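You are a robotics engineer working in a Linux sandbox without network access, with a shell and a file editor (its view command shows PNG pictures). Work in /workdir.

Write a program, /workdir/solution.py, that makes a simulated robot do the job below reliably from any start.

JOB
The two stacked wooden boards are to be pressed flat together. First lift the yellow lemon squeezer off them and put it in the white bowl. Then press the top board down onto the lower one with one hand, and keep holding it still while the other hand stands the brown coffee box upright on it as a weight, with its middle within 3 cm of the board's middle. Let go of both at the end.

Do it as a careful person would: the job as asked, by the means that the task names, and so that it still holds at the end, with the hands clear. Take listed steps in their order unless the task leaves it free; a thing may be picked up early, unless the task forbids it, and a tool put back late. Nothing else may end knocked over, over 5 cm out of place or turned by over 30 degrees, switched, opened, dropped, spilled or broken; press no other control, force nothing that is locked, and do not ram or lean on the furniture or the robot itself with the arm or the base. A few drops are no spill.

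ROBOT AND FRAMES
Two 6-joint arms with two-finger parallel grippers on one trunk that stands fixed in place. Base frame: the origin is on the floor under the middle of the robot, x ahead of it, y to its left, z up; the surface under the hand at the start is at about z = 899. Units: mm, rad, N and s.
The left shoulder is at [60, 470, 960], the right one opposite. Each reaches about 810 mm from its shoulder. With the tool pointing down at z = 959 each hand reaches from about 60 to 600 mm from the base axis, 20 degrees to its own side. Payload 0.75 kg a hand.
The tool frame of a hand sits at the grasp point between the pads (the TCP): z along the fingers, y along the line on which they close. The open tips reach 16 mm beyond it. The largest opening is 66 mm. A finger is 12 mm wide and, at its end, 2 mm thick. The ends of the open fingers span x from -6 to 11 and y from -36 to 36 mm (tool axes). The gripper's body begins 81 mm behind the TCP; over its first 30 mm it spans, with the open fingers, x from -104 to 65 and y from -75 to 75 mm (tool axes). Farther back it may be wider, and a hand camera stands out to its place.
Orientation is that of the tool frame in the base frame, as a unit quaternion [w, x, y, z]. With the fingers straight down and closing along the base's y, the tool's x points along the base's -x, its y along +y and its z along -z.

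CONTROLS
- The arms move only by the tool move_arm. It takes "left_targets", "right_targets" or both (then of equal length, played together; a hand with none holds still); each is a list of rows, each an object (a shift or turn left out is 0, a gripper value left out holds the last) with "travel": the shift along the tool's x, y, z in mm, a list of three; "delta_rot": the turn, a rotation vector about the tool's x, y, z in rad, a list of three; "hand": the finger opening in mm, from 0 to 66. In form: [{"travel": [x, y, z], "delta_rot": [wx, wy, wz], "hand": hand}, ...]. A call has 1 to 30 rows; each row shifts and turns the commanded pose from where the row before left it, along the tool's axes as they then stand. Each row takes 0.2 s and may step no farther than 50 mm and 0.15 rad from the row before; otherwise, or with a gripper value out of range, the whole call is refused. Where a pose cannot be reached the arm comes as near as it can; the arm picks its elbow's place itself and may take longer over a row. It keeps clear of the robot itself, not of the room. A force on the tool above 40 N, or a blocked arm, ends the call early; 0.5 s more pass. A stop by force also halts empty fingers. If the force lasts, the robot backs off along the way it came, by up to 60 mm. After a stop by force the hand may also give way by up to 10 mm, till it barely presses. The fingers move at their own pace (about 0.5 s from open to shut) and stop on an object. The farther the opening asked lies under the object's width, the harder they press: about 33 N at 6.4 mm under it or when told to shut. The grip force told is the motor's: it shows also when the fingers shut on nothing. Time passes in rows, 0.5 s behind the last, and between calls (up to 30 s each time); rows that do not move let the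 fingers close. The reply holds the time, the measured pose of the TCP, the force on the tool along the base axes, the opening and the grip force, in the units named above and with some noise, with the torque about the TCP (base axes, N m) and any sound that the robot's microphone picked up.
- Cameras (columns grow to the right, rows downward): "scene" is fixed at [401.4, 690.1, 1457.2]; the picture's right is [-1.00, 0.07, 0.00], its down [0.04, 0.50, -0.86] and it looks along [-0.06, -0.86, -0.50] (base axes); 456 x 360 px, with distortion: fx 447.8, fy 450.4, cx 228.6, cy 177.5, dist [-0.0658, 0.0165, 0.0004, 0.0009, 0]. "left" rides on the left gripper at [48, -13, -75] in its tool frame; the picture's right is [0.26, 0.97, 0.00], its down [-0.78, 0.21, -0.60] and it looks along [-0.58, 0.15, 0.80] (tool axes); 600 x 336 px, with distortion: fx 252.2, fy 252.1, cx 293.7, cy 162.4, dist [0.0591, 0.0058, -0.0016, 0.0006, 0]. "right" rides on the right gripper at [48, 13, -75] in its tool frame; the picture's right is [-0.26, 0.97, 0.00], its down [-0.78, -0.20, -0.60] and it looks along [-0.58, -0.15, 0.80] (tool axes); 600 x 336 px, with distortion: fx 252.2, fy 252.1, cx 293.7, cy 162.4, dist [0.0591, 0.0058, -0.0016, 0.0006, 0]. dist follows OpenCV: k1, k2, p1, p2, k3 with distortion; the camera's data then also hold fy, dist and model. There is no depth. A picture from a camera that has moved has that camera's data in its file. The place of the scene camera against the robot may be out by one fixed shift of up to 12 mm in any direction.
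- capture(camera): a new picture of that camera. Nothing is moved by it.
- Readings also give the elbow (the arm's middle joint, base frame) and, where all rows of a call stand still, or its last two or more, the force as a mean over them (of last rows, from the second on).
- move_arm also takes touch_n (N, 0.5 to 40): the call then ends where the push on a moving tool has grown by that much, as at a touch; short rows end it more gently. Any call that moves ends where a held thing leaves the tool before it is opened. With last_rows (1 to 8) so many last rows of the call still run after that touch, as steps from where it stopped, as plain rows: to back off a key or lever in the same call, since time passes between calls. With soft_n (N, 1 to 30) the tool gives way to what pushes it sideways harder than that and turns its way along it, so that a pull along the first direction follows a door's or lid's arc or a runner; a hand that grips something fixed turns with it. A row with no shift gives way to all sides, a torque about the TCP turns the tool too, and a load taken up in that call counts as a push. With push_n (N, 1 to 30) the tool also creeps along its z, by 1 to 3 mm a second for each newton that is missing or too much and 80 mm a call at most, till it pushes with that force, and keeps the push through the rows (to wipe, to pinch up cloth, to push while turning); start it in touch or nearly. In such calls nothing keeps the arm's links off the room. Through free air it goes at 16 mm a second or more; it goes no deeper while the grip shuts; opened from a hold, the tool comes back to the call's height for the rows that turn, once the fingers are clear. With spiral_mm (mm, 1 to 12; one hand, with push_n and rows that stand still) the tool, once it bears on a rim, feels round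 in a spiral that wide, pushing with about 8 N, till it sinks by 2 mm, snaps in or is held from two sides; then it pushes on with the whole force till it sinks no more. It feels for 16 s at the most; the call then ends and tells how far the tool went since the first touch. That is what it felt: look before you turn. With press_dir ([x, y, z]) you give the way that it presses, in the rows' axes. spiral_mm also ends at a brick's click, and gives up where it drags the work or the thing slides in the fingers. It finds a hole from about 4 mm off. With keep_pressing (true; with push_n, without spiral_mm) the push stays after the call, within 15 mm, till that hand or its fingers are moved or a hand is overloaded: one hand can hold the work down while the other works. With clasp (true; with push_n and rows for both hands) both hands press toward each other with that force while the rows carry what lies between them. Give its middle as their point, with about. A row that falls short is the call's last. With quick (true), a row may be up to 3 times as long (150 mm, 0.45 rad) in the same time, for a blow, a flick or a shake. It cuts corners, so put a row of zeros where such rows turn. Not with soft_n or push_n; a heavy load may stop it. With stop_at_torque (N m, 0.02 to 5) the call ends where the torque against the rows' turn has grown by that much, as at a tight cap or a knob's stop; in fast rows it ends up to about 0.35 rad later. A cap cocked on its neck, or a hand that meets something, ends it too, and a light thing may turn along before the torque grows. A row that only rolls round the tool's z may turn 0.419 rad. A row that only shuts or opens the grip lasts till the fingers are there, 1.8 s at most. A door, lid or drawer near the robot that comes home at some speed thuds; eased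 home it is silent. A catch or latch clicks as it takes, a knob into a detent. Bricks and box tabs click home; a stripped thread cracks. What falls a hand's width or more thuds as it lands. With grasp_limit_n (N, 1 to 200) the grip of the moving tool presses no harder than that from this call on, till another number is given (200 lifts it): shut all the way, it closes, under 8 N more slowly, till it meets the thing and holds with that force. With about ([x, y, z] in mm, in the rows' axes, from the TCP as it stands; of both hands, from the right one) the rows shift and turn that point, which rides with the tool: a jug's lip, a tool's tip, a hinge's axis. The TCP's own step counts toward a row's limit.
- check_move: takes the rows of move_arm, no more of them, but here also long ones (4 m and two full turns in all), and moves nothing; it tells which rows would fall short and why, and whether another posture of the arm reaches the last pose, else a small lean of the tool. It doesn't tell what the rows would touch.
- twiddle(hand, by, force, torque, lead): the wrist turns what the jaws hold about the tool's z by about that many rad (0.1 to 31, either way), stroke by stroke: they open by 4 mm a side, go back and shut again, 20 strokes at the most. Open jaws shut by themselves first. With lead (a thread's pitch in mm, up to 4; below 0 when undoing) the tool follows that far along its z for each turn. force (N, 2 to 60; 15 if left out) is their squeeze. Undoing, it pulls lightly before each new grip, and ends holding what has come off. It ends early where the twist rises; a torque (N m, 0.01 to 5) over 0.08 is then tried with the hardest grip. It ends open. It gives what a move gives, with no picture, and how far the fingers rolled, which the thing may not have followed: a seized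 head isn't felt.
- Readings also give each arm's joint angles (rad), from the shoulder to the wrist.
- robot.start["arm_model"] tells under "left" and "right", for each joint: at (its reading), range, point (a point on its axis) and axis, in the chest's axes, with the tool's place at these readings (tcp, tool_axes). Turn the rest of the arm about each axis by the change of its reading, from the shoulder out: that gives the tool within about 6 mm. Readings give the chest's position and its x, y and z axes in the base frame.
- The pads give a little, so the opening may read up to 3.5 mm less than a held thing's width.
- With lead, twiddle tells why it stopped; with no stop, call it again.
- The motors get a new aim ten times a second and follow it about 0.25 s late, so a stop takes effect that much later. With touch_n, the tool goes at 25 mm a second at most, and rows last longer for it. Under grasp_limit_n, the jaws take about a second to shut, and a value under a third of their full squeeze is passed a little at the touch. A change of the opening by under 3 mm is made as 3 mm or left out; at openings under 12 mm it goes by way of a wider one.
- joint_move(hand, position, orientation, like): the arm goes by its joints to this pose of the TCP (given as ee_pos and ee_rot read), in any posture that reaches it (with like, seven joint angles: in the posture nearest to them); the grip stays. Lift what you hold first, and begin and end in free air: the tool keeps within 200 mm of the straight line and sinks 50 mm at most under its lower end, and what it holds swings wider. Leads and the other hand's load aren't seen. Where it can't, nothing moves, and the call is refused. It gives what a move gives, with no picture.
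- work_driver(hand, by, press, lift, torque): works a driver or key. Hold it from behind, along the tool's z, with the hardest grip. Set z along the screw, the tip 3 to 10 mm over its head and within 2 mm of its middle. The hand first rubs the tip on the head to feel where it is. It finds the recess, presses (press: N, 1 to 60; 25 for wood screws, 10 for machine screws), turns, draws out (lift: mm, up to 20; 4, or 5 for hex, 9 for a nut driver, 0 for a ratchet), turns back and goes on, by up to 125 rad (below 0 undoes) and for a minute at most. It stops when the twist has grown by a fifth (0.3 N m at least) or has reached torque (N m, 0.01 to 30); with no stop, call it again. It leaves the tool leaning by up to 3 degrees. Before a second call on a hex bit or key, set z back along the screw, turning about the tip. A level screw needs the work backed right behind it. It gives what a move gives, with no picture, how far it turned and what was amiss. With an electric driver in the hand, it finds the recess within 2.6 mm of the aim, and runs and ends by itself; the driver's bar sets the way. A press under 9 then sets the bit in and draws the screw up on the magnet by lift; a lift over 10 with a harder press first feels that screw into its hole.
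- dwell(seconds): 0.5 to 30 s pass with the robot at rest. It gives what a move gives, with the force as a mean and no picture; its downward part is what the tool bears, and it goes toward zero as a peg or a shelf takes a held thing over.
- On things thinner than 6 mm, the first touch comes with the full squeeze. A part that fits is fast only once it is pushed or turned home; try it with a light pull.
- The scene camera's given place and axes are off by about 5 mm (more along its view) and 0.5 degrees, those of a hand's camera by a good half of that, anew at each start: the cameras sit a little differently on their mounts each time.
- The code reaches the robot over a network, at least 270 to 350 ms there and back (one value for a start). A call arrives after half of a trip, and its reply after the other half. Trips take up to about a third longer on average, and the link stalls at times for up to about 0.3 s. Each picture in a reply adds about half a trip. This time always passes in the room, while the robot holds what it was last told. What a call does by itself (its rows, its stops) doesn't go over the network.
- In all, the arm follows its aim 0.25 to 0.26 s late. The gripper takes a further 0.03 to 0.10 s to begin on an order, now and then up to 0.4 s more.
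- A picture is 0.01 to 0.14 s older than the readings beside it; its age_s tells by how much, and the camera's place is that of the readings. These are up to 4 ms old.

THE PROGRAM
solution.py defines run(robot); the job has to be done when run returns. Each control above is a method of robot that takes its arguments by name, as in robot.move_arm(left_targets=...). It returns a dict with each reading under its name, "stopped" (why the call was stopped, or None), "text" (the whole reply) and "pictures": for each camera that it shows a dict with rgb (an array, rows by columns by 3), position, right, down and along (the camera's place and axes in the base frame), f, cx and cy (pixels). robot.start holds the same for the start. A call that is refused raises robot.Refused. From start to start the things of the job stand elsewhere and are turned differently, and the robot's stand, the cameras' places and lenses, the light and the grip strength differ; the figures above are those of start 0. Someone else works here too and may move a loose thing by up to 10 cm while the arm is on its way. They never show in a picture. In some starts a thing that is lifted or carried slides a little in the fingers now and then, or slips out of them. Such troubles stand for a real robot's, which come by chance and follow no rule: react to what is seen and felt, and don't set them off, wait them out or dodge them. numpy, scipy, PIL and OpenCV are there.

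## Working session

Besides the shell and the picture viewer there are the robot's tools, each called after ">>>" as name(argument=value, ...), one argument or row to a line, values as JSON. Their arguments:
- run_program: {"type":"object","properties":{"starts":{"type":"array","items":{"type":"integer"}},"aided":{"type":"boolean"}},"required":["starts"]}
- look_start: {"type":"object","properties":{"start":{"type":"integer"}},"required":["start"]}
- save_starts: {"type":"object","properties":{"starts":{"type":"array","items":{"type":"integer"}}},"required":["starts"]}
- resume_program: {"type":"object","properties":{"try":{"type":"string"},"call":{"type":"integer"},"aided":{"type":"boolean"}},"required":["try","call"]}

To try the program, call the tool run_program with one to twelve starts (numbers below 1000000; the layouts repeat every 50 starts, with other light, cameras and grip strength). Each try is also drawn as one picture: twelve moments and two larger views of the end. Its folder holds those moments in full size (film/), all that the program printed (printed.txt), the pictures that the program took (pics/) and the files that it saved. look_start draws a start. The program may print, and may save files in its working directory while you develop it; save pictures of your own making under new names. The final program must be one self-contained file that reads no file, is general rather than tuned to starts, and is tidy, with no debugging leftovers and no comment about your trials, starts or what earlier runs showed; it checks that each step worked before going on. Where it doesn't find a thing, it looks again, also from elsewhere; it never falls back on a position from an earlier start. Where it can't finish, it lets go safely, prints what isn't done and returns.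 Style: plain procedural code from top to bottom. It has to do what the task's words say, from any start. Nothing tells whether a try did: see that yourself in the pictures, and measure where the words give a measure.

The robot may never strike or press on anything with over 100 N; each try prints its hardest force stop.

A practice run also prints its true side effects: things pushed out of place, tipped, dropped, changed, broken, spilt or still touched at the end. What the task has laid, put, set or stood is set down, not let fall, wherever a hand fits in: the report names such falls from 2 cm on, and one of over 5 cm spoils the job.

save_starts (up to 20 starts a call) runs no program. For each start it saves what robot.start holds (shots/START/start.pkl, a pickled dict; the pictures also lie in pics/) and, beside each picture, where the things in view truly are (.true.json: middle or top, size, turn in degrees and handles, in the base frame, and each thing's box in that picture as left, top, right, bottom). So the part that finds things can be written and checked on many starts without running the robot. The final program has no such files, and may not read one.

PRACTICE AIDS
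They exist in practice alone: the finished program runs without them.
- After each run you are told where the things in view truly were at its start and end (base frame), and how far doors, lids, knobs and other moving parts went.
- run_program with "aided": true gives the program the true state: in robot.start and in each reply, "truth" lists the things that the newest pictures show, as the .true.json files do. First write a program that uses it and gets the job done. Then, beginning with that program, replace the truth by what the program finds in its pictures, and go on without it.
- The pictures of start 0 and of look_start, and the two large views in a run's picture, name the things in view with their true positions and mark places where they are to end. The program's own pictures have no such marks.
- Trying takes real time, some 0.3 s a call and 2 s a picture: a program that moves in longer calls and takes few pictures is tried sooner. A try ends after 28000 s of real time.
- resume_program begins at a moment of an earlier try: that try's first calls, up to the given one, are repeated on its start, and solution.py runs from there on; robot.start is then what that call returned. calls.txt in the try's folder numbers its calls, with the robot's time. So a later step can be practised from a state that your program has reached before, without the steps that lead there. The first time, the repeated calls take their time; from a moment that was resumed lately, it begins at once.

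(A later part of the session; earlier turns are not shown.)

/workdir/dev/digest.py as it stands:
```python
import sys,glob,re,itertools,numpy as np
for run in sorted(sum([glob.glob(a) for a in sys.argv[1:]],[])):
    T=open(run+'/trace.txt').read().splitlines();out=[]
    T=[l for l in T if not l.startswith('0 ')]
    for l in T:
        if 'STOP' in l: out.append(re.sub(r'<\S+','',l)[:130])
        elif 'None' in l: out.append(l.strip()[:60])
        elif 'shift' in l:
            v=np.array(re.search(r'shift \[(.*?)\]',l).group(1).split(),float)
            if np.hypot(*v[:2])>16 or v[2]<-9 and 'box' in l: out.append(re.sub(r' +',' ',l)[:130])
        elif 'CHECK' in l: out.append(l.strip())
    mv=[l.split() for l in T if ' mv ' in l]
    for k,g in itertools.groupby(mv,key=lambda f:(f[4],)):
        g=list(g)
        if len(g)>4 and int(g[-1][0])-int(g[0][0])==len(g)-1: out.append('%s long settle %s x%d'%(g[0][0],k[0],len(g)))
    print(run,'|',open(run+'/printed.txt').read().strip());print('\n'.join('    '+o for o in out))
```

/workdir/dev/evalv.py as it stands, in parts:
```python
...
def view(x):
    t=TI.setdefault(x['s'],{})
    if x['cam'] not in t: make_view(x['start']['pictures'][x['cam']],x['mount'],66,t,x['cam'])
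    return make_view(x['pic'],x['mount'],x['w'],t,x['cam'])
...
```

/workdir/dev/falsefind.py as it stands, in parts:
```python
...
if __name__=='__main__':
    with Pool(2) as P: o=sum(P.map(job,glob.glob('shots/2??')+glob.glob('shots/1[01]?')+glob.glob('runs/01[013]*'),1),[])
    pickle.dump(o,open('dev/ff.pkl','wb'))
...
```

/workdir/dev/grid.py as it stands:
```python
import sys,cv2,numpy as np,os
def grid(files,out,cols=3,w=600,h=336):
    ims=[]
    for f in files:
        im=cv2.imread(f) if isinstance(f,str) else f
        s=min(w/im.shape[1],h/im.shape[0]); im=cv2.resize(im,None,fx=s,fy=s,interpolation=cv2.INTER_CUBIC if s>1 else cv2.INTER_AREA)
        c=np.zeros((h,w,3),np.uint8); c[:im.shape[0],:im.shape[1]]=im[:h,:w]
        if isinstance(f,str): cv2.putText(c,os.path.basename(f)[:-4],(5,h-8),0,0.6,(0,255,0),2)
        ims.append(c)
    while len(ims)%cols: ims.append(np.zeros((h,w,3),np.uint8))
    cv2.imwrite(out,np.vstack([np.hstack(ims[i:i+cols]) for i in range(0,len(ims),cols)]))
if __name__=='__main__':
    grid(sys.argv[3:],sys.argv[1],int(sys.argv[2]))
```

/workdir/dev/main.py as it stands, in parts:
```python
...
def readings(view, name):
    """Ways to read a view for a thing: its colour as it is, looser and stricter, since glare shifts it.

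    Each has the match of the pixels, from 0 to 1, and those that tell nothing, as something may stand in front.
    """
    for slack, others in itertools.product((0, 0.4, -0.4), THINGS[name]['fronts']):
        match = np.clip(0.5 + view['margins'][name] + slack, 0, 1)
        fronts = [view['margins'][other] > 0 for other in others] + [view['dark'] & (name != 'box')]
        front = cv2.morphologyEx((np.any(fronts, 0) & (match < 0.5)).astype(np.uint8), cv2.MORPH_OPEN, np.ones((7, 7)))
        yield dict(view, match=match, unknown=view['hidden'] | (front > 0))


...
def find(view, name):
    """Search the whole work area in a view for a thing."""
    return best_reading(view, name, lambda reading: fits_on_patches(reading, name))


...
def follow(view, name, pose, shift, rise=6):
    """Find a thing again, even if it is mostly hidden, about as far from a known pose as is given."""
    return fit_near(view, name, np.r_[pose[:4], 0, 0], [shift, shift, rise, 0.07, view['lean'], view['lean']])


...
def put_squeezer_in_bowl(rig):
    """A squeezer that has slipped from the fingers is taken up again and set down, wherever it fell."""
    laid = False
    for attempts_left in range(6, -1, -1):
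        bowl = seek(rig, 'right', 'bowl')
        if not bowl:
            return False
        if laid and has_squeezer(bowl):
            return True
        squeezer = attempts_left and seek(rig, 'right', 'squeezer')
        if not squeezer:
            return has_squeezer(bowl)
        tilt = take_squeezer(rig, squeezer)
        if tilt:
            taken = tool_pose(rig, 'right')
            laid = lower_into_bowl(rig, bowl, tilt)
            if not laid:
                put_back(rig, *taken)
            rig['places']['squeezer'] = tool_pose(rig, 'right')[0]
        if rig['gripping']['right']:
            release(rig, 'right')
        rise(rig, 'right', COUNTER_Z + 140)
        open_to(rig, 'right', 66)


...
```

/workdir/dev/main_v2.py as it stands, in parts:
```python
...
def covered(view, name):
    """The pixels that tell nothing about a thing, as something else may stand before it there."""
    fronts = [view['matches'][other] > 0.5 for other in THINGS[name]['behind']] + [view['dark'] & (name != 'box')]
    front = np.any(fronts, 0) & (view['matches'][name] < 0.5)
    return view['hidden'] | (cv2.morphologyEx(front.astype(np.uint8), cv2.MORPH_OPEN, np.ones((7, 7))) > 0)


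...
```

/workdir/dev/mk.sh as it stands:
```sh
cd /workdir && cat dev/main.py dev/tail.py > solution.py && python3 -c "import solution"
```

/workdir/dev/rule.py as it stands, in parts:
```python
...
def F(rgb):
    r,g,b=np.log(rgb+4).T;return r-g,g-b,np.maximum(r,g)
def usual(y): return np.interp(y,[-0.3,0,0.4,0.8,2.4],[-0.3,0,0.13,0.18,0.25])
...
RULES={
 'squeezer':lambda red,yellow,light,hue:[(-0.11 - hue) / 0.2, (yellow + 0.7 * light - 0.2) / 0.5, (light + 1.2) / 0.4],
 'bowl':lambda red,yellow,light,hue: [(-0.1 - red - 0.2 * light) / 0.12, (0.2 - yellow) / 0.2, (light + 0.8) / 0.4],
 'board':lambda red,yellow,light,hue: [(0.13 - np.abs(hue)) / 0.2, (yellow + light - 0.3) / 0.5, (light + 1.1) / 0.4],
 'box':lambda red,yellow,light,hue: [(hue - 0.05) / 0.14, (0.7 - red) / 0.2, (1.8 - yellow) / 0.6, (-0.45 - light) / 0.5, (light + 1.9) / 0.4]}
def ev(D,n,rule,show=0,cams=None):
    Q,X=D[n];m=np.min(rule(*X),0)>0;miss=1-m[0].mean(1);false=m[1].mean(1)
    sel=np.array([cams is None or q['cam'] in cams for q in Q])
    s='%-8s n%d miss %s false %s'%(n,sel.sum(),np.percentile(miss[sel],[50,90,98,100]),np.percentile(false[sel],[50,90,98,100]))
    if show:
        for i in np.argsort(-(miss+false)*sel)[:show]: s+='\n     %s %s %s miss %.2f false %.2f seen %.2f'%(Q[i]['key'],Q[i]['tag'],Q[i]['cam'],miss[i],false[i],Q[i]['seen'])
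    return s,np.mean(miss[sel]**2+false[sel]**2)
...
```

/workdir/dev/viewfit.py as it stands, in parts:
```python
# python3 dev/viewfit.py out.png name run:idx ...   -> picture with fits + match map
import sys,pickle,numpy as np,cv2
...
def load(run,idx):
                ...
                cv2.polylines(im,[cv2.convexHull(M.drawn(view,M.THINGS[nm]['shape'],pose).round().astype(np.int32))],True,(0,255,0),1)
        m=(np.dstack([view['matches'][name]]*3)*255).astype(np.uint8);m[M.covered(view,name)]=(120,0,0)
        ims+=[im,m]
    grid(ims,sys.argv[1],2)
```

>>> run_program(
  starts=[100,110,111,109,166,214,256,3],
  aided=true,
)

```text
start 100: the program ran to its end; ended at 122 s after 64 calls; force stops 0; side effects: none; picture: runs/018_start100/film.png
truly, at the start (base frame, mm): lemon squeezer middle [440.0, 50.0, 942.0], turned 90.0 degrees; cereal bowl middle [397.0, -131.0, 930.0], turned 2.0 degrees; wooden board middle [440.0, 50.0, 918.0], turned 180.0 degrees; ground coffee box middle [315.0, 234.0, 970.0], turned 90.0 degrees; wooden board middle [440.0, 50.0, 906.0], turned 180.0 degrees; kitchen timer dial middle [388.0, -280.0, 932.0], turned to 0.0 degrees (shut 0.0, open 327.0); kitchen timer middle [388.0, -280.0, 912.0], turned -90.0 degrees; bread roll middle [468.0, 380.0, 923.0]; red mug middle [650.0, -179.0, 946.0], turned -85.0 degrees
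truly, at the end (base frame, mm): lemon squeezer middle [397.0, -131.0, 925.0], turned 80.0 degrees; cereal bowl middle [397.0, -131.0, 930.0], turned 2.0 degrees; wooden board middle [442.0, 51.0, 918.0], turned -180.0 degrees; ground coffee box middle [444.0, 46.0, 994.0], turned 94.0 degrees; wooden board middle [441.0, 51.0, 906.0], turned -180.0 degrees; kitchen timer dial middle [388.0, -280.0, 932.0], turned to 0.0 degrees (shut 0.0, open 327.0); kitchen timer middle [388.0, -280.0, 912.0], turned -90.0 degrees; bread roll middle [468.0, 380.0, 923.0]; red mug middle [650.0, -179.0, 946.0], turned -85.0 degrees; dinner plate middle [688.0, 200.0, 912.0], turned -93.0 degrees
truly, parts that move: kitchen timer dial turns from 0 (shut) to 327 (open) degrees: 0 at the start, 0 to 0 on the way, 0 at the end; mini oven temperature dial turns from 0 (shut) to 270 (open) degrees: -0 at the start, -0 to -0 on the way, -0 at the end; dishwasher start button slides from 0 (shut) to 2 (open) mm: -0 at the start, -0 to -0 on the way, -0 at the end; mini oven timer dial turns from 0 (shut) to 270 (open) degrees: -0 at the start, -0 to -0 on the way, -0 at the end; sandwich press plate turns from 0 (shut) to 100 (open) degrees: -0 at the start, -0 to -0 on the way, -0 at the end; cloth drawer slides from 0 (shut) to 408 (open) mm: -0 at the start, -0 to -0 on the way, -0 at the end

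start 110: the program ran to its end; ended at 177 s after 105 calls; force stops 0; side effects: none; picture: runs/018_start110/film.png
truly, at the start (base frame, mm): lemon squeezer middle [440.0, 50.0, 942.0], turned 90.0 degrees; cereal bowl middle [463.0, -132.0, 930.0], turned 4.0 degrees; wooden board middle [440.0, 50.0, 918.0], turned 180.0 degrees; ground coffee box middle [357.0, 238.0, 970.0], turned 90.0 degrees; wooden board middle [440.0, 50.0, 906.0], turned 180.0 degrees; bread roll middle [468.0, 380.0, 923.0]; kitchen timer dial middle [388.0, -280.0, 932.0], turned to 0.0 degrees (shut 0.0, open 327.0); kitchen timer middle [388.0, -280.0, 912.0], turned -90.0 degrees; egg middle [361.0, 560.0, 924.0], turned -121.0 degrees; red mug middle [650.0, -179.0, 946.0], turned -85.0 degrees; cloth drawer middle [512.0, 205.0, 737.0], slid to -0.0 (shut 0.0, open 408.0); dinner plate middle [688.0, 200.0, 912.0], turned -93.0 degrees; small egg tray middle [358.0, 580.0, 911.0], turned -90.0 degrees
truly, at the end (base frame, mm): lemon squeezer middle [461.0, -134.0, 925.0], turned 77.0 degrees; cereal bowl middle [461.0, -133.0, 930.0], turned 4.0 degrees; wooden board middle [441.0, 51.0, 918.0], turned 180.0 degrees; ground coffee box middle [444.0, 45.0, 994.0], turned 89.0 degrees; wooden board middle [441.0, 50.0, 906.0], turned 180.0 degrees; kitchen timer dial middle [388.0, -280.0, 932.0], turned to 0.0 degrees (shut 0.0, open 327.0); bread roll middle [468.0, 380.0, 923.0]; kitchen timer middle [388.0, -280.0, 912.0], turned -90.0 degrees; dinner plate middle [688.0, 200.0, 912.0], turned -93.0 degrees; red mug middle [650.0, -179.0, 946.0], turned -85.0 degrees
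truly, parts that move: kitchen timer dial turns from 0 (shut) to 327 (open) degrees: 0 at the start, 0 to 0 on the way, 0 at the end; cloth drawer slides from 0 (shut) to 408 (open) mm: -0 at the start, -0 to -0 on the way, -0 at the end; mini oven temperature dial turns from 0 (shut) to 270 (open) degrees: 0 at the start, 0 to 0 on the way, 0 at the end; mini oven timer dial turns from 0 (shut) to 270 (open) degrees: -0 at the start, -0 to -0 on the way, -0 at the end; sandwich press plate turns from 0 (shut) to 100 (open) degrees: -0 at the start, -0 to -0 on the way, -0 at the end

start 111: the program ran to its end; ended at 136 s after 77 calls; force stops 0; side effects: none; picture: runs/018_start111/film.png
truly, at the start (base frame, mm): lemon squeezer middle [440.0, 0.0, 942.0], turned 90.0 degrees; cereal bowl middle [419.0, -177.0, 930.0], turned -97.0 degrees; wooden board middle [440.0, 0.0, 918.0], turned 180.0 degrees; ground coffee box middle [500.0, 213.0, 970.0], turned 90.0 degrees; wooden board middle [440.0, 0.0, 906.0], turned 180.0 degrees; kitchen timer dial middle [388.0, -330.0, 932.0], turned to 0.0 degrees (shut 0.0, open 327.0); kitchen timer middle [388.0, -330.0, 912.0], turned -90.0 degrees; bread roll middle [468.0, 330.0, 923.0]; red mug middle [650.0, -229.0, 946.0], turned -85.0 degrees; egg middle [361.0, 510.0, 924.0], turned -121.0 degrees
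truly, at the end (base frame, mm): lemon squeezer middle [419.0, -177.0, 925.0], turned 85.0 degrees; cereal bowl middle [419.0, -177.0, 930.0], turned -97.0 degrees; wooden board middle [441.0, 1.0, 918.0], turned -180.0 degrees; ground coffee box middle [443.0, -3.0, 994.0], turned 88.0 degrees; wooden board middle [441.0, 1.0, 906.0], turned -180.0 degrees; bread roll middle [468.0, 330.0, 923.0]; kitchen timer dial middle [388.0, -330.0, 932.0], turned to 0.0 degrees (shut 0.0, open 327.0); kitchen timer middle [388.0, -330.0, 912.0], turned -90.0 degrees; dinner plate middle [688.0, 150.0, 912.0], turned -93.0 degrees; red mug middle [650.0, -229.0, 946.0], turned -85.0 degrees; cloth drawer middle [512.0, 155.0, 737.0], slid to -0.0 (shut 0.0, open 408.0)
truly, parts that move: kitchen timer dial turns from 0 (shut) to 327 (open) degrees: 0 at the start, 0 to 0 on the way, 0 at the end; mini oven temperature dial turns from 0 (shut) to 270 (open) degrees: -0 at the start, -0 to -0 on the way, -0 at the end; mini oven timer dial turns from 0 (shut) to 270 (open) degrees: -0 at the start, -0 to -0 on the way, -0 at the end; dishwasher start button slides from 0 (shut) to 2 (open) mm: -0 at the start, -0 to -0 on the way, -0 at the end; sandwich press plate turns from 0 (shut) to 100 (open) degrees: -0 at the start, -0 to -0 on the way, -0 at the end; cloth drawer slides from 0 (shut) to 408 (open) mm: -0 at the start, -0 to -0 on the way, -0 at the end

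start 109: the program ran to its end; ended at 127 s after 66 calls; force stops 0; side effects: none; picture: runs/018_start109/film.png
truly, at the start (base frame, mm): lemon squeezer middle [490.0, 0.0, 942.0], turned 90.0 degrees; cereal bowl middle [510.0, -200.0, 930.0], turned 90.0 degrees; wooden board middle [490.0, 0.0, 918.0], turned 180.0 degrees; ground coffee box middle [564.0, 205.0, 970.0], turned 90.0 degrees; wooden board middle [490.0, 0.0, 906.0], turned 180.0 degrees; kitchen timer dial middle [438.0, -330.0, 932.0], turned to 0.0 degrees (shut 0.0, open 327.0); kitchen timer middle [438.0, -330.0, 912.0], turned -90.0 degrees; bread roll middle [518.0, 330.0, 923.0]
truly, at the end (base frame, mm): lemon squeezer middle [510.0, -201.0, 925.0], turned 69.0 degrees; cereal bowl middle [510.0, -200.0, 930.0], turned 90.0 degrees; wooden board middle [492.0, 1.0, 918.0], turned 180.0 degrees; ground coffee box middle [502.0, -2.0, 994.0], turned 109.0 degrees; wooden board middle [491.0, 1.0, 906.0], turned 180.0 degrees; kitchen timer dial middle [438.0, -330.0, 932.0], turned to 0.0 degrees (shut 0.0, open 327.0); kitchen timer middle [438.0, -330.0, 912.0], turned -90.0 degrees; dinner plate middle [738.0, 150.0, 912.0], turned -93.0 degrees; red mug middle [700.0, -229.0, 946.0], turned -85.0 degrees; cloth drawer middle [562.0, 155.0, 737.0], slid to -0.0 (shut 0.0, open 408.0)
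truly, parts that move: kitchen timer dial turns from 0 (shut) to 327 (open) degrees: 0 at the start, 0 to 0 on the way, 0 at the end; dishwasher start button slides from 0 (shut) to 2 (open) mm: -0 at the start, -0 to -0 on the way, -0 at the end; mini oven timer dial turns from 0 (shut) to 270 (open) degrees: -0 at the start, -0 to -0 on the way, -0 at the end; sandwich press plate turns from 0 (shut) to 100 (open) degrees: -0 at the start, -0 to -0 on the way, -0 at the end; cloth drawer slides from 0 (shut) to 408 (open) mm: -0 at the start, -0 to -0 on the way, -0 at the end

start 166: the program ran to its end; ended at 137 s after 78 calls; force stops 0; side effects: none; picture: runs/018_start166/film.png
truly, at the start (base frame, mm): lemon squeezer middle [440.0, 0.0, 942.0], turned 90.0 degrees; cereal bowl middle [502.0, -183.0, 930.0], turned 168.0 degrees; wooden board middle [440.0, 0.0, 918.0], turned 180.0 degrees; ground coffee box middle [504.0, 220.0, 970.0], turned 90.0 degrees; wooden board middle [440.0, 0.0, 906.0], turned 180.0 degrees; kitchen timer dial middle [388.0, -330.0, 932.0], turned to 0.0 degrees (shut 0.0, open 327.0); kitchen timer middle [388.0, -330.0, 912.0], turned -90.0 degrees; bread roll middle [468.0, 330.0, 923.0]; red mug middle [650.0, -229.0, 946.0], turned -85.0 degrees
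truly, at the end (base frame, mm): lemon squeezer middle [502.0, -183.0, 925.0], turned 77.0 degrees; cereal bowl middle [502.0, -183.0, 930.0], turned 168.0 degrees; wooden board middle [441.0, 1.0, 918.0], turned -180.0 degrees; ground coffee box middle [436.0, -10.0, 994.0], turned 92.0 degrees; wooden board middle [441.0, 1.0, 906.0], turned -180.0 degrees; kitchen timer dial middle [388.0, -330.0, 932.0], turned to 0.0 degrees (shut 0.0, open 327.0); kitchen timer middle [388.0, -330.0, 912.0], turned -90.0 degrees; bread roll middle [468.0, 330.0, 923.0]; red mug middle [650.0, -229.0, 946.0], turned -85.0 degrees; dinner plate middle [688.0, 150.0, 912.0], turned -93.0 degrees
truly, parts that move: kitchen timer dial turns from 0 (shut) to 327 (open) degrees: 0 at the start, 0 to 0 on the way, 0 at the end; dishwasher start button slides from 0 (shut) to 2 (open) mm: -0 at the start, -0 to -0 on the way, -0 at the end; sandwich press plate turns from 0 (shut) to 100 (open) degrees: -0 at the start, -0 to -0 on the way, -0 at the end; cloth drawer slides from 0 (shut) to 408 (open) mm: -0 at the start, -0 to -0 on the way, -0 at the end; mini oven temperature dial turns from 0 (shut) to 270 (open) degrees: 0 at the start, 0 to 0 on the way, 0 at the end; mini oven timer dial turns from 0 (shut) to 270 (open) degrees: -0 at the start, -0 to -0 on the way, -0 at the end

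start 214: the program ran to its end; ended at 117 s after 64 calls; force stops 0; side effects: none; picture: runs/018_start214/film.png
truly, at the start (base frame, mm): lemon squeezer middle [440.0, 50.0, 942.0], turned 90.0 degrees; cereal bowl middle [472.0, -127.0, 930.0], turned 100.0 degrees; wooden board middle [440.0, 50.0, 918.0], turned 180.0 degrees; ground coffee box middle [481.0, 255.0, 970.0], turned 90.0 degrees; kitchen timer dial middle [388.0, -280.0, 932.0], turned to 0.0 degrees (shut 0.0, open 327.0); wooden board middle [440.0, 50.0, 906.0], turned 180.0 degrees; kitchen timer middle [388.0, -280.0, 912.0], turned -90.0 degrees; bread roll middle [468.0, 380.0, 923.0]; red mug middle [650.0, -179.0, 946.0], turned -85.0 degrees
truly, at the end (base frame, mm): lemon squeezer middle [472.0, -127.0, 925.0], turned 75.0 degrees; cereal bowl middle [472.0, -127.0, 930.0], turned 100.0 degrees; wooden board middle [441.0, 51.0, 918.0], turned 180.0 degrees; ground coffee box middle [443.0, 44.0, 994.0], turned 92.0 degrees; wooden board middle [441.0, 51.0, 906.0], turned 180.0 degrees; kitchen timer dial middle [388.0, -280.0, 932.0], turned to 0.0 degrees (shut 0.0, open 327.0); kitchen timer middle [388.0, -280.0, 912.0], turned -90.0 degrees; bread roll middle [468.0, 380.0, 923.0]; red mug middle [650.0, -179.0, 946.0], turned -85.0 degrees; dinner plate middle [688.0, 200.0, 912.0], turned -93.0 degrees
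truly, parts that move: kitchen timer dial turns from 0 (shut) to 327 (open) degrees: 0 at the start, 0 to 0 on the way, 0 at the end; dishwasher start button slides from 0 (shut) to 2 (open) mm: -0 at the start, -0 to -0 on the way, -0 at the end; sandwich press plate turns from 0 (shut) to 100 (open) degrees: -0 at the start, -0 to -0 on the way, -0 at the end; cloth drawer slides from 0 (shut) to 408 (open) mm: -0 at the start, -0 to -0 on the way, -0 at the end; mini oven timer dial turns from 0 (shut) to 270 (open) degrees: -0 at the start, -0 to -0 on the way, -0 at the end

start 256: the program ran to its end; ended at 173 s after 100 calls; force stops 0; side effects: none; picture: runs/018_start256/film.png
truly, at the start (base frame, mm): lemon squeezer middle [440.0, 0.0, 942.0], turned 90.0 degrees; cereal bowl middle [457.0, -186.0, 930.0], turned 166.0 degrees; wooden board middle [440.0, 0.0, 918.0], turned 180.0 degrees; ground coffee box middle [379.0, 240.0, 970.0], turned 90.0 degrees; wooden board middle [440.0, 0.0, 906.0], turned 180.0 degrees; kitchen timer dial middle [388.0, -330.0, 932.0], turned to 0.0 degrees (shut 0.0, open 327.0); kitchen timer middle [388.0, -330.0, 912.0], turned -90.0 degrees; bread roll middle [468.0, 330.0, 923.0]; red mug middle [650.0, -229.0, 946.0], turned -85.0 degrees; egg middle [361.0, 510.0, 924.0], turned -121.0 degrees
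truly, at the end (base frame, mm): lemon squeezer middle [455.0, -187.0, 925.0], turned 68.0 degrees; cereal bowl middle [456.0, -187.0, 930.0], turned 166.0 degrees; wooden board middle [442.0, 2.0, 918.0], turned -180.0 degrees; ground coffee box middle [449.0, 2.0, 994.0], turned 85.0 degrees; wooden board middle [441.0, 1.0, 906.0], turned -180.0 degrees; bread roll middle [468.0, 330.0, 923.0]; kitchen timer dial middle [388.0, -330.0, 932.0], turned to 0.0 degrees (shut 0.0, open 327.0); kitchen timer middle [388.0, -330.0, 912.0], turned -90.0 degrees; dinner plate middle [688.0, 150.0, 912.0], turned -93.0 degrees; red mug middle [650.0, -229.0, 946.0], turned -85.0 degrees; cloth drawer middle [512.0, 155.0, 737.0], slid to -0.0 (shut 0.0, open 408.0)
truly, parts that move: kitchen timer dial turns from 0 (shut) to 327 (open) degrees: 0 at the start, 0 to 0 on the way, 0 at the end; mini oven timer dial turns from 0 (shut) to 270 (open) degrees: -0 at the start, -0 to -0 on the way, -0 at the end; dishwasher start button slides from 0 (shut) to 2 (open) mm: -0 at the start, -0 to -0 on the way, -0 at the end; sandwich press plate turns from 0 (shut) to 100 (open) degrees: -0 at the start, -0 to -0 on the way, -0 at the end; cloth drawer slides from 0 (shut) to 408 (open) mm: -0 at the start, -0 to -0 on the way, -0 at the end

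start 3: the program ran to its end; ended at 163 s after 89 calls; force stops 0; side effects: none; picture: runs/018_start3/film.png
truly, at the start (base frame, mm): lemon squeezer middle [490.0, 50.0, 942.0], turned 90.0 degrees; cereal bowl middle [476.0, -122.0, 930.0], turned -91.0 degrees; wooden board middle [490.0, 50.0, 918.0], turned 180.0 degrees; ground coffee box middle [440.0, 270.0, 970.0], turned 90.0 degrees; kitchen timer dial middle [438.0, -280.0, 932.0], turned to 0.0 degrees (shut 0.0, open 327.0); kitchen timer middle [438.0, -280.0, 912.0], turned -90.0 degrees; wooden board middle [490.0, 50.0, 906.0], turned 180.0 degrees; bread roll middle [518.0, 380.0, 923.0]
truly, at the end (base frame, mm): lemon squeezer middle [475.0, -122.0, 925.0], turned 85.0 degrees; cereal bowl middle [476.0, -121.0, 930.0], turned -91.0 degrees; wooden board middle [492.0, 51.0, 918.0], turned -180.0 degrees; ground coffee box middle [484.0, 49.0, 994.0], turned 92.0 degrees; wooden board middle [491.0, 51.0, 906.0], turned -180.0 degrees; kitchen timer dial middle [438.0, -280.0, 932.0], turned to 0.0 degrees (shut 0.0, open 327.0); kitchen timer middle [438.0, -280.0, 912.0], turned -90.0 degrees; bread roll middle [518.0, 380.0, 923.0]; red mug middle [700.0, -179.0, 946.0], turned -85.0 degrees; dinner plate middle [738.0, 200.0, 912.0], turned -93.0 degrees
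truly, parts that move: kitchen timer dial turns from 0 (shut) to 327 (open) degrees: 0 at the start, 0 to 0 on the way, 0 at the end; dishwasher start button slides from 0 (shut) to 2 (open) mm: -0 at the start, -0 to -0 on the way, -0 at the end; sandwich press plate turns from 0 (shut) to 100 (open) degrees: -0 at the start, -0 to -0 on the way, -0 at the end; cloth drawer slides from 0 (shut) to 408 (open) mm: -0 at the start, -0 to -0 on the way, -0 at the end; mini oven temperature dial turns from 0 (shut) to 270 (open) degrees: -0 at the start, -0 to -0 on the way, -0 at the end
```

```bash
cd /workdir && python3 dev/digest.py 'runs/018*'; cut -c1-150 runs/018_start110/trace.txt | grep -v " mv " | sed -n 13,60p | sed 's/<put_squeezer_in_bowl//; s/ box\[.*//'
```

```text
runs/018_start100 | 
    CHECK measured [ 3. -6.] true [ 2. -5.]
runs/018_start109 | 
    47     follow box None
    52     follow box None
    CHECK measured [12. -4.] true [10. -3.]
runs/018_start110 | 
    17     follow bowl None
    44     follow bowl None
    54     find bowl None
    57     find bowl None
    60     find bowl None
    63     find bowl None
    70 follow board at [449 37 894] yaw -4 lean [-1.8 0.5] seen 0.48 score 0.57 shift [ 9.9 -19.4 -0.8] err [ 9 -13 -6]
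    CHECK measured [ 7. -3.] true [ 3. -7.]
runs/018_start111 | 
    8 follow squeezer at [487 -16 921] yaw 16 lean [ 0.5 -1.3] seen 0.76 score 0.71 shift [ 51.2 -18.5 1.3] err [-3 2 -3]
    CHECK measured [ 3. -6.] true [ 1. -4.]
runs/018_start166 | 
    8 follow squeezer at [486 8 928] yaw -16 lean [-1.2 -1.1] seen 0.70 score 0.64 shift [44.7 4.3 6.6] err [-5 2 4]
    CHECK measured [ -2. -11.] true [ -5. -11.]
    52 long settle close_in:475<take_box:605 x6
runs/018_start214 | 
    46 follow box at [477 251 941] yaw -90 lean [ 1. -0.7] seen 0.22 score 0.45 shift [ -0.1 -0.5 -10.4] err [-2 -3 -3]
    CHECK measured [ 3. -8.] true [ 1. -7.]
runs/018_start256 | 
    14   mv r t27 rise:419 [442, -1, 1002] F[11, 14, 7] w5.1  STOP stopped in row 7 (right hand): the held thing left the tool; the co
    30   mv r t55 lower_into_bowl:503 [449, -180, 1004] F[1, 0, 1] w0.0  STOP stopped in row 13 (right hand): the held thing left the 
    CHECK measured [ 8. -0.] true [7. 0.]
runs/018_start3 | 
    18   mv r t36 lower_into_bowl:512 [475, -119, 971] F[0, -1, -2] w13.3  STOP stopped in row 7 (right hand): the held thing left the
    68 follow box at [438 266 925] yaw -93 lean [ 0.7 -0.5] seen 0.24 score 0.45 shift [ 0.8 -1.7 -26. ] err [ 1 -2 -3]
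    CHECK measured [-6. -2.] true [-8. -3.]
3 cap right seek:449:534 squeezer[440, 50, 942] t0
3     find bowl at [ 455 -145  896] yaw -23 lean [0.3 0.4] seen 0.92 score 0.90 err [ -8 -13  -4]
5 cap right seek:449:539 squeezer[440, 50, 942] t0
5     find squeezer at [441  39 915] yaw -31 lean [-0.5  0.8] seen 1.00 score 0.87 err [  1 -11  -9]
8 cap right close_in:467<take_squeezer:488 squeezer[440, 50, 942] t0
8     follow squeezer at [445  42 918] yaw -30 lean [-1.   1.6] seen 0.91 score 0.74 shift [4.6 3.7 3.1] err [ 5 -8 -6]
11 cap right close_in:467<take_squeezer:488 squeezer[440, 50, 942] t0
11     follow squeezer at [444  42 920] yaw -31 lean [-0.6  2.2] seen 0.66 score 0.79 shift [-0.7 -0.1  1.9] err [ 4 -8 -4]
17 cap right lower_into_bowl:505:545 squeezer[451, -141, 1011] t6
17     follow bowl None
29 cap right seek:449:534 squeezer[443, 52, 942] t0
29     find bowl at [ 455 -146  897] yaw -4 lean [0.4 0.7] seen 0.97 score 0.93 err [ -8 -14  -3]
31 cap right seek:449:539 squeezer[443, 52, 942] t0
31     find squeezer at [444  41 913] yaw -25 lean [-0.3  0.8] seen 1.00 score 0.86 err [  1 -11 -11]
34 cap right close_in:467<take_squeezer:488 squeezer[443, 52, 942] t0
34     follow squeezer at [448  44 918] yaw -26 lean [-0.9  1.5] seen 0.90 score 0.75 shift [4.9 3.4 4.4] err [ 5 -8 -6]
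37 cap right close_in:467<take_squeezer:488 squeezer[443, 52, 942] t0
37     follow squeezer at [448  45 920] yaw -29 lean [-0.6  2.3] seen 0.70 score 0.79 shift [-0.6  0.3  2. ] err [ 5 -7 -4]
44 cap right lower_into_bowl:505:545 squeezer[451, -143, 1012] t8
44     follow bowl None
54 cap right seek:449:534 squeezer[461, -134, 925] t0
54     find bowl None
55 cap scene seek:452:534 squeezer[461, -134, 925] t0
55     find bowl at [ 455 -151  903] yaw -3 lean [ 0.3 -0.1] seen 0.96 score 0.76 err [ -6 -18   3]
57 cap right seek:449:534 squeezer[461, -134, 925] t0
57     find bowl None
58 cap scene seek:452:534 squeezer[461, -134, 925] t0
58     find bowl at [ 455 -151  903] yaw -5 lean [ 0.3 -0.1] seen 0.95 score 0.74 err [ -6 -18   3]
60 cap right seek:449:534 squeezer[461, -134, 925] t0
60     find bowl None
61 cap scene seek:452:534 squeezer[461, -134, 925] t0
61     find bowl at [ 456 -150  903] yaw -1 lean [ 0.3 -0.1] seen 0.95 score 0.76 err [ -5 -17   3]
63 cap right seek:449:534 squeezer[461, -134, 925] t0
63     find bowl None
64 cap scene seek:452:534 squeezer[461, -134, 925] t0
64     find bowl at [ 455 -151  903] yaw -3 lean [ 0.3 -0.1] seen 0.96 score 0.75 err [ -6 -18   3]
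66 cap right seek:449:534 squeezer[461, -134, 925] t0
66     find bowl at [ 452 -145  898] yaw -9 lean [-0.3  0.6] seen 0.71 score 0.61 err [ -9 -12  -2]
68 cap right seek:449<press_board:577 squeezer[461, -134, 925] t0
68     find board at [439  57 895] yaw -1 lean [-3.8  0.9] seen 0.87 score 0.87 err [-1  7 -5]
70 cap right press_board:584 squeezer[461, -134, 925] t0
70     follow board at [449  37 894] yaw -4 lean [-1.8  0.5] seen 0.48 score 0.57 shift [  9.9 -19.4  -0.8] err [  9 -13  -6]
75 cap left seek:449<stand_box_on_board:654 squeezer[461, -134, 925] t0
75     find board at [433  42 902] yaw 181 lean [-3.3  1.1] seen 0.86 score 0.89 err [-8 -9  2]
77 cap left seek:449<stand_box_on_board:658 squeezer[461, -134, 925] t0
77     find box at [357 227 899] yaw 92 lean [-3.8  2.1] seen 1.00 score 0.91 err [  0 -11  -1]
79 cap left close_in:467<take_box:605 squeezer[461, -134, 925] t0
79     follow box at [370 237 914] yaw 91 lean [-3.  -0.4] seen 0.69 score 0.69 shift [12.4  9.7 14.6] err [13 -1 14]
```

```bash
cd /workdir && export OMP_NUM_THREADS=1 OPENBLAS_NUM_THREADS=1 && python3 - <<'E'
s=open('dev/viewfit.py').read()
s=s.replace("""        m=(np.dstack([view['matches'][name]]*3)*255).astype(np.uint8);m[M.covered(view,name)]=(120,0,0)
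        ims+=[im,m]
    grid(ims,sys.argv[1],2)""","""        ims+=[im];R=list(M.readings(view,name));R=R[::len(R)//3]
        for v in R[:2] if name!='squeezer' else R[::2]:
            m=(np.dstack([v['match']]*3)*255).astype(np.uint8);m[v['unknown']]=(120,0,0);ims+=[m]
    grid(ims,sys.argv[1],3,500,280)""")
open('dev/viewfit.py','w').write(s)
E
python3 dev/viewfit.py dev/t.png bowl 018_start110:17 018_start110:54
```

```text
(no output)
```

View /workdir/dev/t.png

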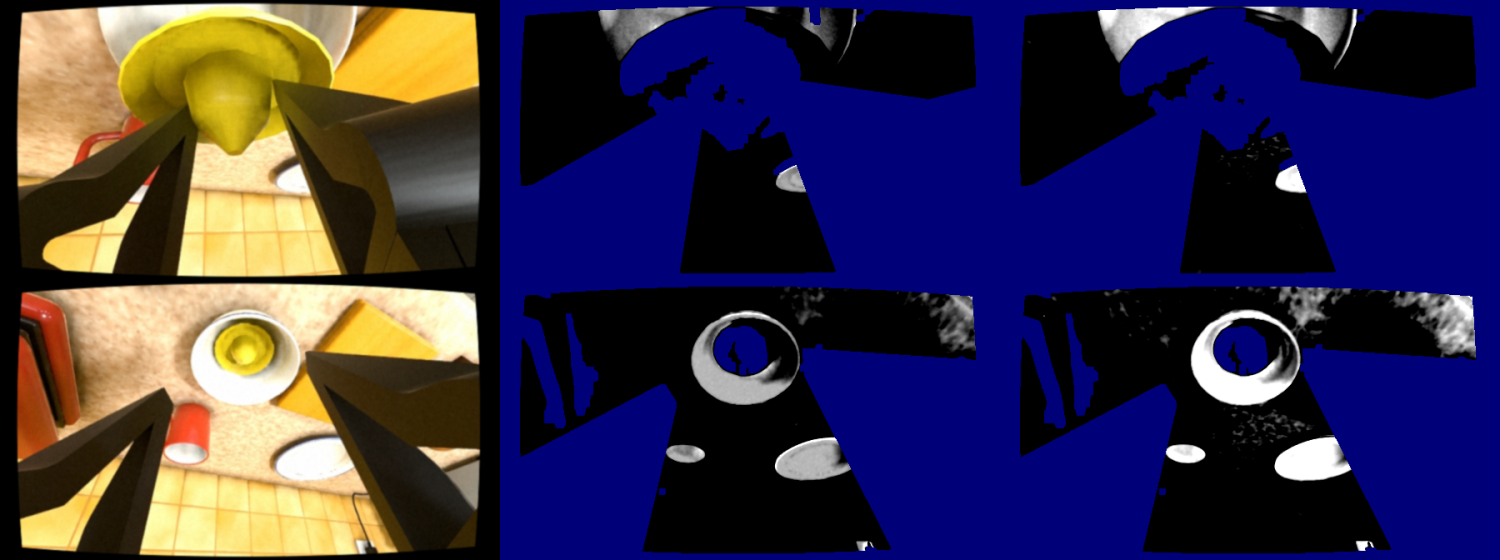

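```bash
cd /workdir/dev && export OMP_NUM_THREADS=1 OPENBLAS_NUM_THREADS=1 && cat > rule3.py <<'E'
import rule
from rule import *
RULES['bowl']=lambda red,yellow,light,hue: [(-0.1 - .6*red-.4*yellow - 0.2 * light) / 0.12, (0.2 - yellow) / 0.2, (light + 0.8) / 0.4]
o=[q for q in rule.o if q['n']=='counter' or (q['seen']>.3 and not(q['n']=='bowl' and q['cam']=='left'))]
clip={(q['key'],q['cam']):(q['ins'][:,0]>245).mean() for q in o if q['n']=='counter'}
def prep2(clipT,k,lo=240,hi=252,sub=.25):
    C={};D={}
    for q in o:
        if q['n']=='counter':
            p=q['ins'];p=p[p[:,0]<clipT];r,y,_=F(p);C[q['key'],q['cam']]=np.median(r),np.median(y)
    for q in o:
        if q['n']=='counter' or clip[q['key'],q['cam']]<sub: continue
        t=C[q['key'],q['cam']];fs=[]
        for kk in('ins','o'):
            r,y,l=F(q[kk]);r=r-t[0];y=y-t[1];l=l-q['L']
            r=r+k*(q[kk][:,0]>lo)*np.maximum(usual(y)-r,0)
            fs.append([r,y,l,r-usual(y)])
        D.setdefault(q['n'],[]).append((q,fs))
    return {n:([q for q,_ in v],np.array([f for _,f in v]).transpose(2,1,0,3)) for n,v in D.items()}
for a in((300,0),(245,.4,245),(245,.5,245),(245,.6,245),(250,.5,250),(250,.6,250)):
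    D=prep2(*a);print(a)
    for n in RULES: print(' ',*ev(D,n,RULES[n]))
E
python3 rule3.py
```

```text
(300, 0)
  squeezer n65 miss [0.   0.05 0.18 0.19] false [0.   0.01 0.05 0.07] 0.0026606837606837604
  bowl     n76 miss [0.01 0.27 0.37 0.61] false [0.01 0.14 0.2  0.27] 0.026307894736842103
  board    n121 miss [0.01 0.07 0.12 0.13] false [0.   0.   0.02 0.17] 0.0016595959595959598
  box      n81 miss [0.13 0.18 0.21 0.22] false [0.02 0.08 0.14 0.18] 0.02005679012345679
(245, 0.4, 245)
  squeezer n65 miss [0.   0.06 0.15 0.2 ] false [0.   0.05 0.23 0.49] 0.007682222222222221
  bowl     n76 miss [0.   0.08 0.12 0.14] false [0.12 0.28 0.34 0.85] 0.036928508771929824
  board    n121 miss [0.01 0.21 0.77 0.82] false [0.   0.   0.33 0.36] 0.042519559228650125
  box      n81 miss [0.15 0.21 0.24 0.25] false [0.01 0.06 0.07 0.08] 0.02351934156378601
(245, 0.5, 245)
  squeezer n65 miss [0.   0.14 0.22 0.33] false [0.   0.04 0.22 0.24] 0.008851794871794872
  bowl     n76 miss [0.   0.08 0.12 0.14] false [0.11 0.28 0.34 0.85] 0.03646067251461988
  board    n121 miss [0.01 0.16 0.29 0.37] false [0.   0.   0.33 0.36] 0.0157
  box      n81 miss [0.15 0.21 0.24 0.25] false [0.01 0.06 0.07 0.08] 0.02351934156378601
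(245, 0.6, 245)
  squeezer n65 miss [0.04 0.25 0.3  0.38] false [0.   0.01 0.17 0.24] 0.018251623931623932
  bowl     n76 miss [0.   0.08 0.12 0.14] false [0.11 0.28 0.33 0.85] 0.03568318713450293
  board    n121 miss [0.01 0.07 0.26 0.35] false [0.   0.   0.33 0.36] 0.012454637281910009
  box      n81 miss [0.15 0.21 0.24 0.25] false [0.01 0.06 0.07 0.08] 0.02351934156378601
(250, 0.5, 250)
  squeezer n65 miss [0.   0.1  0.2  0.27] false [0.   0.01 0.17 0.23] 0.005872307692307692
  bowl     n76 miss [0.   0.1  0.13 0.14] false [0.08 0.21 0.3  0.56] 0.01999590643274854
  board    n121 miss [0.01 0.08 0.21 0.31] false [0.   0.01 0.33 0.35] 0.011471808999081727
  box      n81 miss [0.14 0.21 0.23 0.24] false [0.01 0.06 0.08 0.09] 0.02256954732510288
(250, 0.6, 250)
  squeezer n65 miss [0.02 0.19 0.25 0.28] false [0.   0.01 0.09 0.23] 0.010238461538461537
  bowl     n76 miss [0.   0.1  0.13 0.14] false [0.08 0.21 0.29 0.56] 0.01950394736842105
  board    n121 miss [0.01 0.07 0.18 0.31] false [0.   0.01 0.33 0.35] 0.010581818181818182
  box      n81 miss [0.14 0.21 0.23 0.24] false [0.01 0.06 0.08 0.09] 0.02256954732510288
```

```bash
cd /workdir && export OMP_NUM_THREADS=1 OPENBLAS_NUM_THREADS=1 && python3 - <<'E'
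s=open('dev/main.py').read()
def rep(a,b,n=1):
    global s
    assert s.count(a)==n,(a,s.count(a))
    s=s.replace(a,b)
rep("(0, 0.4, -0.4)","(0, 0.4, -0.4, 0.8)")
rep("""        if not bowl:
            return False
        if laid""","""        if not bowl:
            return laid
        if laid""")
open('dev/main.py','w').write(s)
import sys;sys.path.insert(0,'/workdir/dev')
import main as M,numpy as np
from viewfit import load
for i in(17,44,54,57,60,63):
    rig,c,p,r,v=load('/workdir/runs/018_start110',i)
    f=M.follow(v,'bowl',np.array([455,-145,896,0.]),12) if i<50 else M.find(v,'bowl');print(i,f and (f['at'].round(),round(f['score'],2),round(f['seen'],2)))
E
sed -i "s#glob.glob('shots/2??')+glob.glob('shots/1\[01\]?')+glob.glob('runs/01\[013\]\*')#glob.glob('shots/1[01]?')+glob.glob('runs/01[38]*')#" dev/falsefind.py; time python3 dev/falsefind.py
```

```text
17 None
44 None
54 (array([ 450., -148.,  897.]), np.float64(0.76), np.float64(0.98))
57 (array([ 450., -148.,  898.]), np.float64(0.74), np.float64(0.92))
60 None
63 (array([ 453., -146.,  901.]), np.float64(0.65), np.float64(0.71))
squeezer scene 34 score [0.67 0.75 0.81] strain [0.27 0.35 0.37]
squeezer hand 47 score [0.59 0.62 0.67] strain [1.02 1.24 1.27]
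bowl scene 47 score [0.59 0.63 0.7 ] strain [0.82 1.02 1.13]
bowl hand 75 score [0.61 0.66 0.75] strain [1.27 1.63 2.06]
board scene 20 score [0.75 0.75 0.78] strain [0.52 0.88 0.88]
board hand 48 score [0.58 0.63 0.69] strain [1.67 1.91 2.2 ]
box scene 16 score [0.59 0.65 0.79] strain [1.09 1.46 1.61]
box hand 27 score [0.66 0.7  0.74] strain [1.96 2.23 2.43]
shots/100 scene box [715.43   0.62   0.83   0.06] True
018_start256:69 left squeezer [73.45  0.8   1.    0.41] False
018_start256:71 left bowl [47.93  0.66  1.    1.59] False
013_start106:49 scene squeezer [165.15   0.59   0.69   0.11] False
013_start106:51 right bowl [323.72   0.6    0.54   0.47] True
013_start106:55 scene squeezer [195.32   0.67   0.69   0.01] False
013_start106:58 scene squeezer [153.     0.59   0.63   0.1 ] False
013_start106:61 scene squeezer [136.99   0.59   0.55   0.09] False
013_start106:63 right bowl [327.62   0.6    0.5    0.31] True
013_start106:64 scene squeezer [164.     0.65   0.57   0.08] False
013_start106:67 scene squeezer [163.25   0.66   0.62   0.06] False
013_start106:69 right bowl [330.77   0.59   0.52   0.34] True
013_start106:75 right bowl [324.92   0.59   0.52   0.42] True
018_start110:75 left squeezer [69.28  0.76  1.    0.4 ] False
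real	5m4.517s
user	8m29.562s
sys	0m1.312s
```

```bash
cd /workdir && export OMP_NUM_THREADS=1 OPENBLAS_NUM_THREADS=1 && cat > dev/slides.py <<'E'
import sys,glob,pickle,numpy as np
for run in sorted(sum([glob.glob(a) for a in sys.argv[1:]],[])):
    L=pickle.load(open(run+'/log.pkl','rb'));o=[];zs=[]
    for w,r in L[1:]:
        if not w.startswith('cap'):
            now=r
            if 'lower_onto_board' in w and 'set_down' not in w: zs.append(r['left_ee_pos'][2])
        elif 'box_hang' in w:
            t=[t for t in r.get('truth',[]) if 'coffee' in t['name']]
            if t: o.append('%3.0f/%3.0f/t%d'%(now['left_ee_pos'][2]-t[0]['foot_top_z'][0],t[0]['foot_top_z'][0]-924,t[0]['tilt']))
    if o: print(run[5:].ljust(13),' '.join(o),'| z',np.round(zs).astype(int).tolist())
E
python3 dev/slides.py 'runs/00[78]*' 'runs/01[018]*'
```

```text
007_start10   118/ 20/t1 119/ 19/t1 119/ 19/t1 120/ 18/t1 | z [1039, 1062, 1078, 1062, 1062, 1062, 1044, 1043]
007_start7    113/ 21/t0 114/ 23/t1 114/ 22/t1 114/ 22/t1 | z [1038, 1058, 1079, 1062, 1060, 1060, 1040, 1037]
008_start0    108/ 25/t2 110/ 28/t3 108/ 21/t2 107/ 28/t3 | z [1043, 1057, 1071, 1062, 1053, 1059, 1043, 1032]
008_start1    103/ 20/t1 104/ 32/t2 102/ 24/t0 102/ 26/t1 | z [1047, 1068, 1060, 1050, 1052, 1040, 1026]
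008_start2    104/ 26/t0 104/ 35/t2 103/ 27/t1 101/ 28/t1 | z [1040, 1054, 1063, 1054, 1053, 1041, 1033, 1025]
008_start3    114/ 16/t1 125/ 21/t3 124/ 31/t3 131/ 22/t3 | z [1035, 1054, 1074, 1087, 1070, 1078, 1079, 1077, 1066, 1052]
008_start4    103/ 21/t0 103/ 31/t1 102/ 38/t1 104/ 37/t2 | z [1048, 1058, 1064, 1065, 1042, 1026]
008_start5     99/ 31/t0 100/ 32/t1 100/ 31/t0 100/ 31/t1 | z [1031, 1054, 1076, 1056, 1055, 1055, 1042, 1028, 1028, 1030, 1023]
008_start8    104/ 23/t1 104/ 31/t1 105/ 30/t1 105/ 38/t1 | z [1051, 1037, 1059, 1059, 1067, 1052, 1046, 1040, 1028]
008_start9     95/ 29/t3  98/ 43/t2  98/ 47/t3 104/ 45/t4 | z [1048, 1047, 1065, 1070, 1092, 1073, 1043, 1036, 1043, 1047, 1026]
010_start11   101/ 27/t2 100/ 41/t1 103/ 32/t1 104/ 26/t2 | z [1039, 1052, 1066, 1074, 1059, 1054, 1046, 1034, 1027]
010_start12   104/ 24/t2 105/ 37/t2 106/ 33/t1 108/ 27/t2 | z [1052, 1066, 1079, 1063, 1058, 1046, 1029]
010_start13    99/ 33/t1  99/ 33/t1  99/ 33/t1  99/ 33/t1 101/ 25/t0 100/ 29/t0 102/ 24/t1 100/ 32/t0 | z [1033, 1056, 1075, 1056, 1056, 1056, 1042, 1022, 1050, 1054, 1050, 1044, 1056, 1042, 1024]
010_start14    94/ 37/t1  95/ 45/t1  96/ 46/t2  95/ 36/t0 | z [1034, 1055, 1064, 1066, 1055, 1042, 1036, 1019]
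010_start15   104/ 27/t0 105/ 40/t2 104/ 25/t0 104/ 31/t0 | z [1035, 1055, 1077, 1069, 1053, 1059, 1036, 1028]
010_start16   111/ 11/t1 111/ 23/t1 111/ 21/t2 109/ 21/t2 | z [1046, 1058, 1074, 1056, 1054, 1043, 1032, 1032]
010_start17   103/ 21/t1 104/ 28/t1 103/ 25/t1 103/ 27/t1 | z [1048, 1070, 1056, 1052, 1054, 1039, 1026]
010_start18    97/ 26/t2  95/ 41/t0  96/ 34/t2  96/ 34/t2  95/ 30/t1  95/ 30/t1  96/ 23/t1  96/ 23/t1 | z [1034, 1047, 1060, 1069, 1054, 1054, 1034, 1019, 1049, 1049, 1042, 1043, 1035, 1018]
010_start19   102/ 32/t0 103/ 31/t0 104/ 30/t0 105/ 27/t1 | z [1041, 1058, 1072, 1058, 1058, 1056, 1038, 1028]
010_start6    103/ 33/t1 104/ 32/t1 105/ 31/t2 107/ 27/t2 | z [1040, 1060, 1074, 1060, 1060, 1058, 1038, 1029]
011_start50   108/ 25/t2 110/ 35/t3 109/ 24/t2 108/ 27/t2 | z [1041, 1057, 1068, 1057, 1059, 1038]
011_start52   108/ 11/t3 106/ 34/t1 106/ 26/t1 105/ 27/t2 | z [1043, 1064, 1056, 1056, 1042]
011_start55   100/ 28/t1 101/ 31/t1  99/ 30/t1  99/ 32/t1 | z [1034, 1052, 1072, 1056, 1053, 1055, 1036]
011_start57   113/ 19/t1 114/ 27/t1 113/ 21/t0 113/ 25/t1 | z [1042, 1056, 1081, 1064, 1058, 1062, 1037, 1037]
011_start58   105/ 25/t1 105/ 32/t1 105/ 31/t1 105/ 39/t1 | z [1054, 1036, 1061, 1060, 1068, 1050, 1046, 1037]
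011_start59    97/ 28/t2 101/ 36/t2 103/ 34/t3 106/ 30/t4 | z [1049, 1039, 1061, 1061, 1076, 1060, 1033]
011_start63   100/ 32/t1 101/ 32/t1 100/ 32/t1 101/ 30/t1 | z [1031, 1056, 1077, 1057, 1056, 1055, 1041]
011_start68    93/ 32/t1  93/ 44/t0  93/ 42/t1  94/ 32/t2 | z [1032, 1049, 1061, 1069, 1059, 1050, 1036]
018_start100  106/ 28/t2 107/ 38/t4 106/ 28/t2 107/ 28/t2 | z [1043, 1058, 1069, 1058, 1059, 1043]
018_start109   97/ 30/t2 101/ 35/t2 102/ 39/t3 110/ 26/t3 | z [1051, 1034, 1060, 1065, 1074, 1060, 1043]
018_start110  117/ 21/t0 119/ 17/t1 120/ 19/t1 120/ 16/t2 | z [1041, 1062, 1075, 1060, 1063, 1060, 1047]
018_start111  100/ 31/t1 108/ 35/t2 110/ 30/t3 109/ 28/t1 | z [1033, 1055, 1074, 1067, 1064, 1061, 1049, 1035, 1034, 1038]
018_start166  112/  9/t1 111/ 22/t1 112/ 22/t2 111/ 20/t2 | z [1046, 1057, 1077, 1058, 1055, 1040]
018_start214  112/ 20/t0 112/ 41/t1 113/ 38/t1 113/ 32/t1 | z [1032, 1056, 1073, 1077, 1075, 1069, 1052]
018_start256  111/ 24/t2 112/ 28/t1 113/ 29/t1 113/ 28/t1 | z [1040, 1059, 1079, 1064, 1066, 1065, 1039, 1036, 1037, 1045]
018_start3    128/  4/t1 128/ 30/t1 128/ 31/t2 128/ 34/t2 | z [1034, 1056, 1088, 1100, 1082, 1083, 1086, 1054, 1052, 1062]
```

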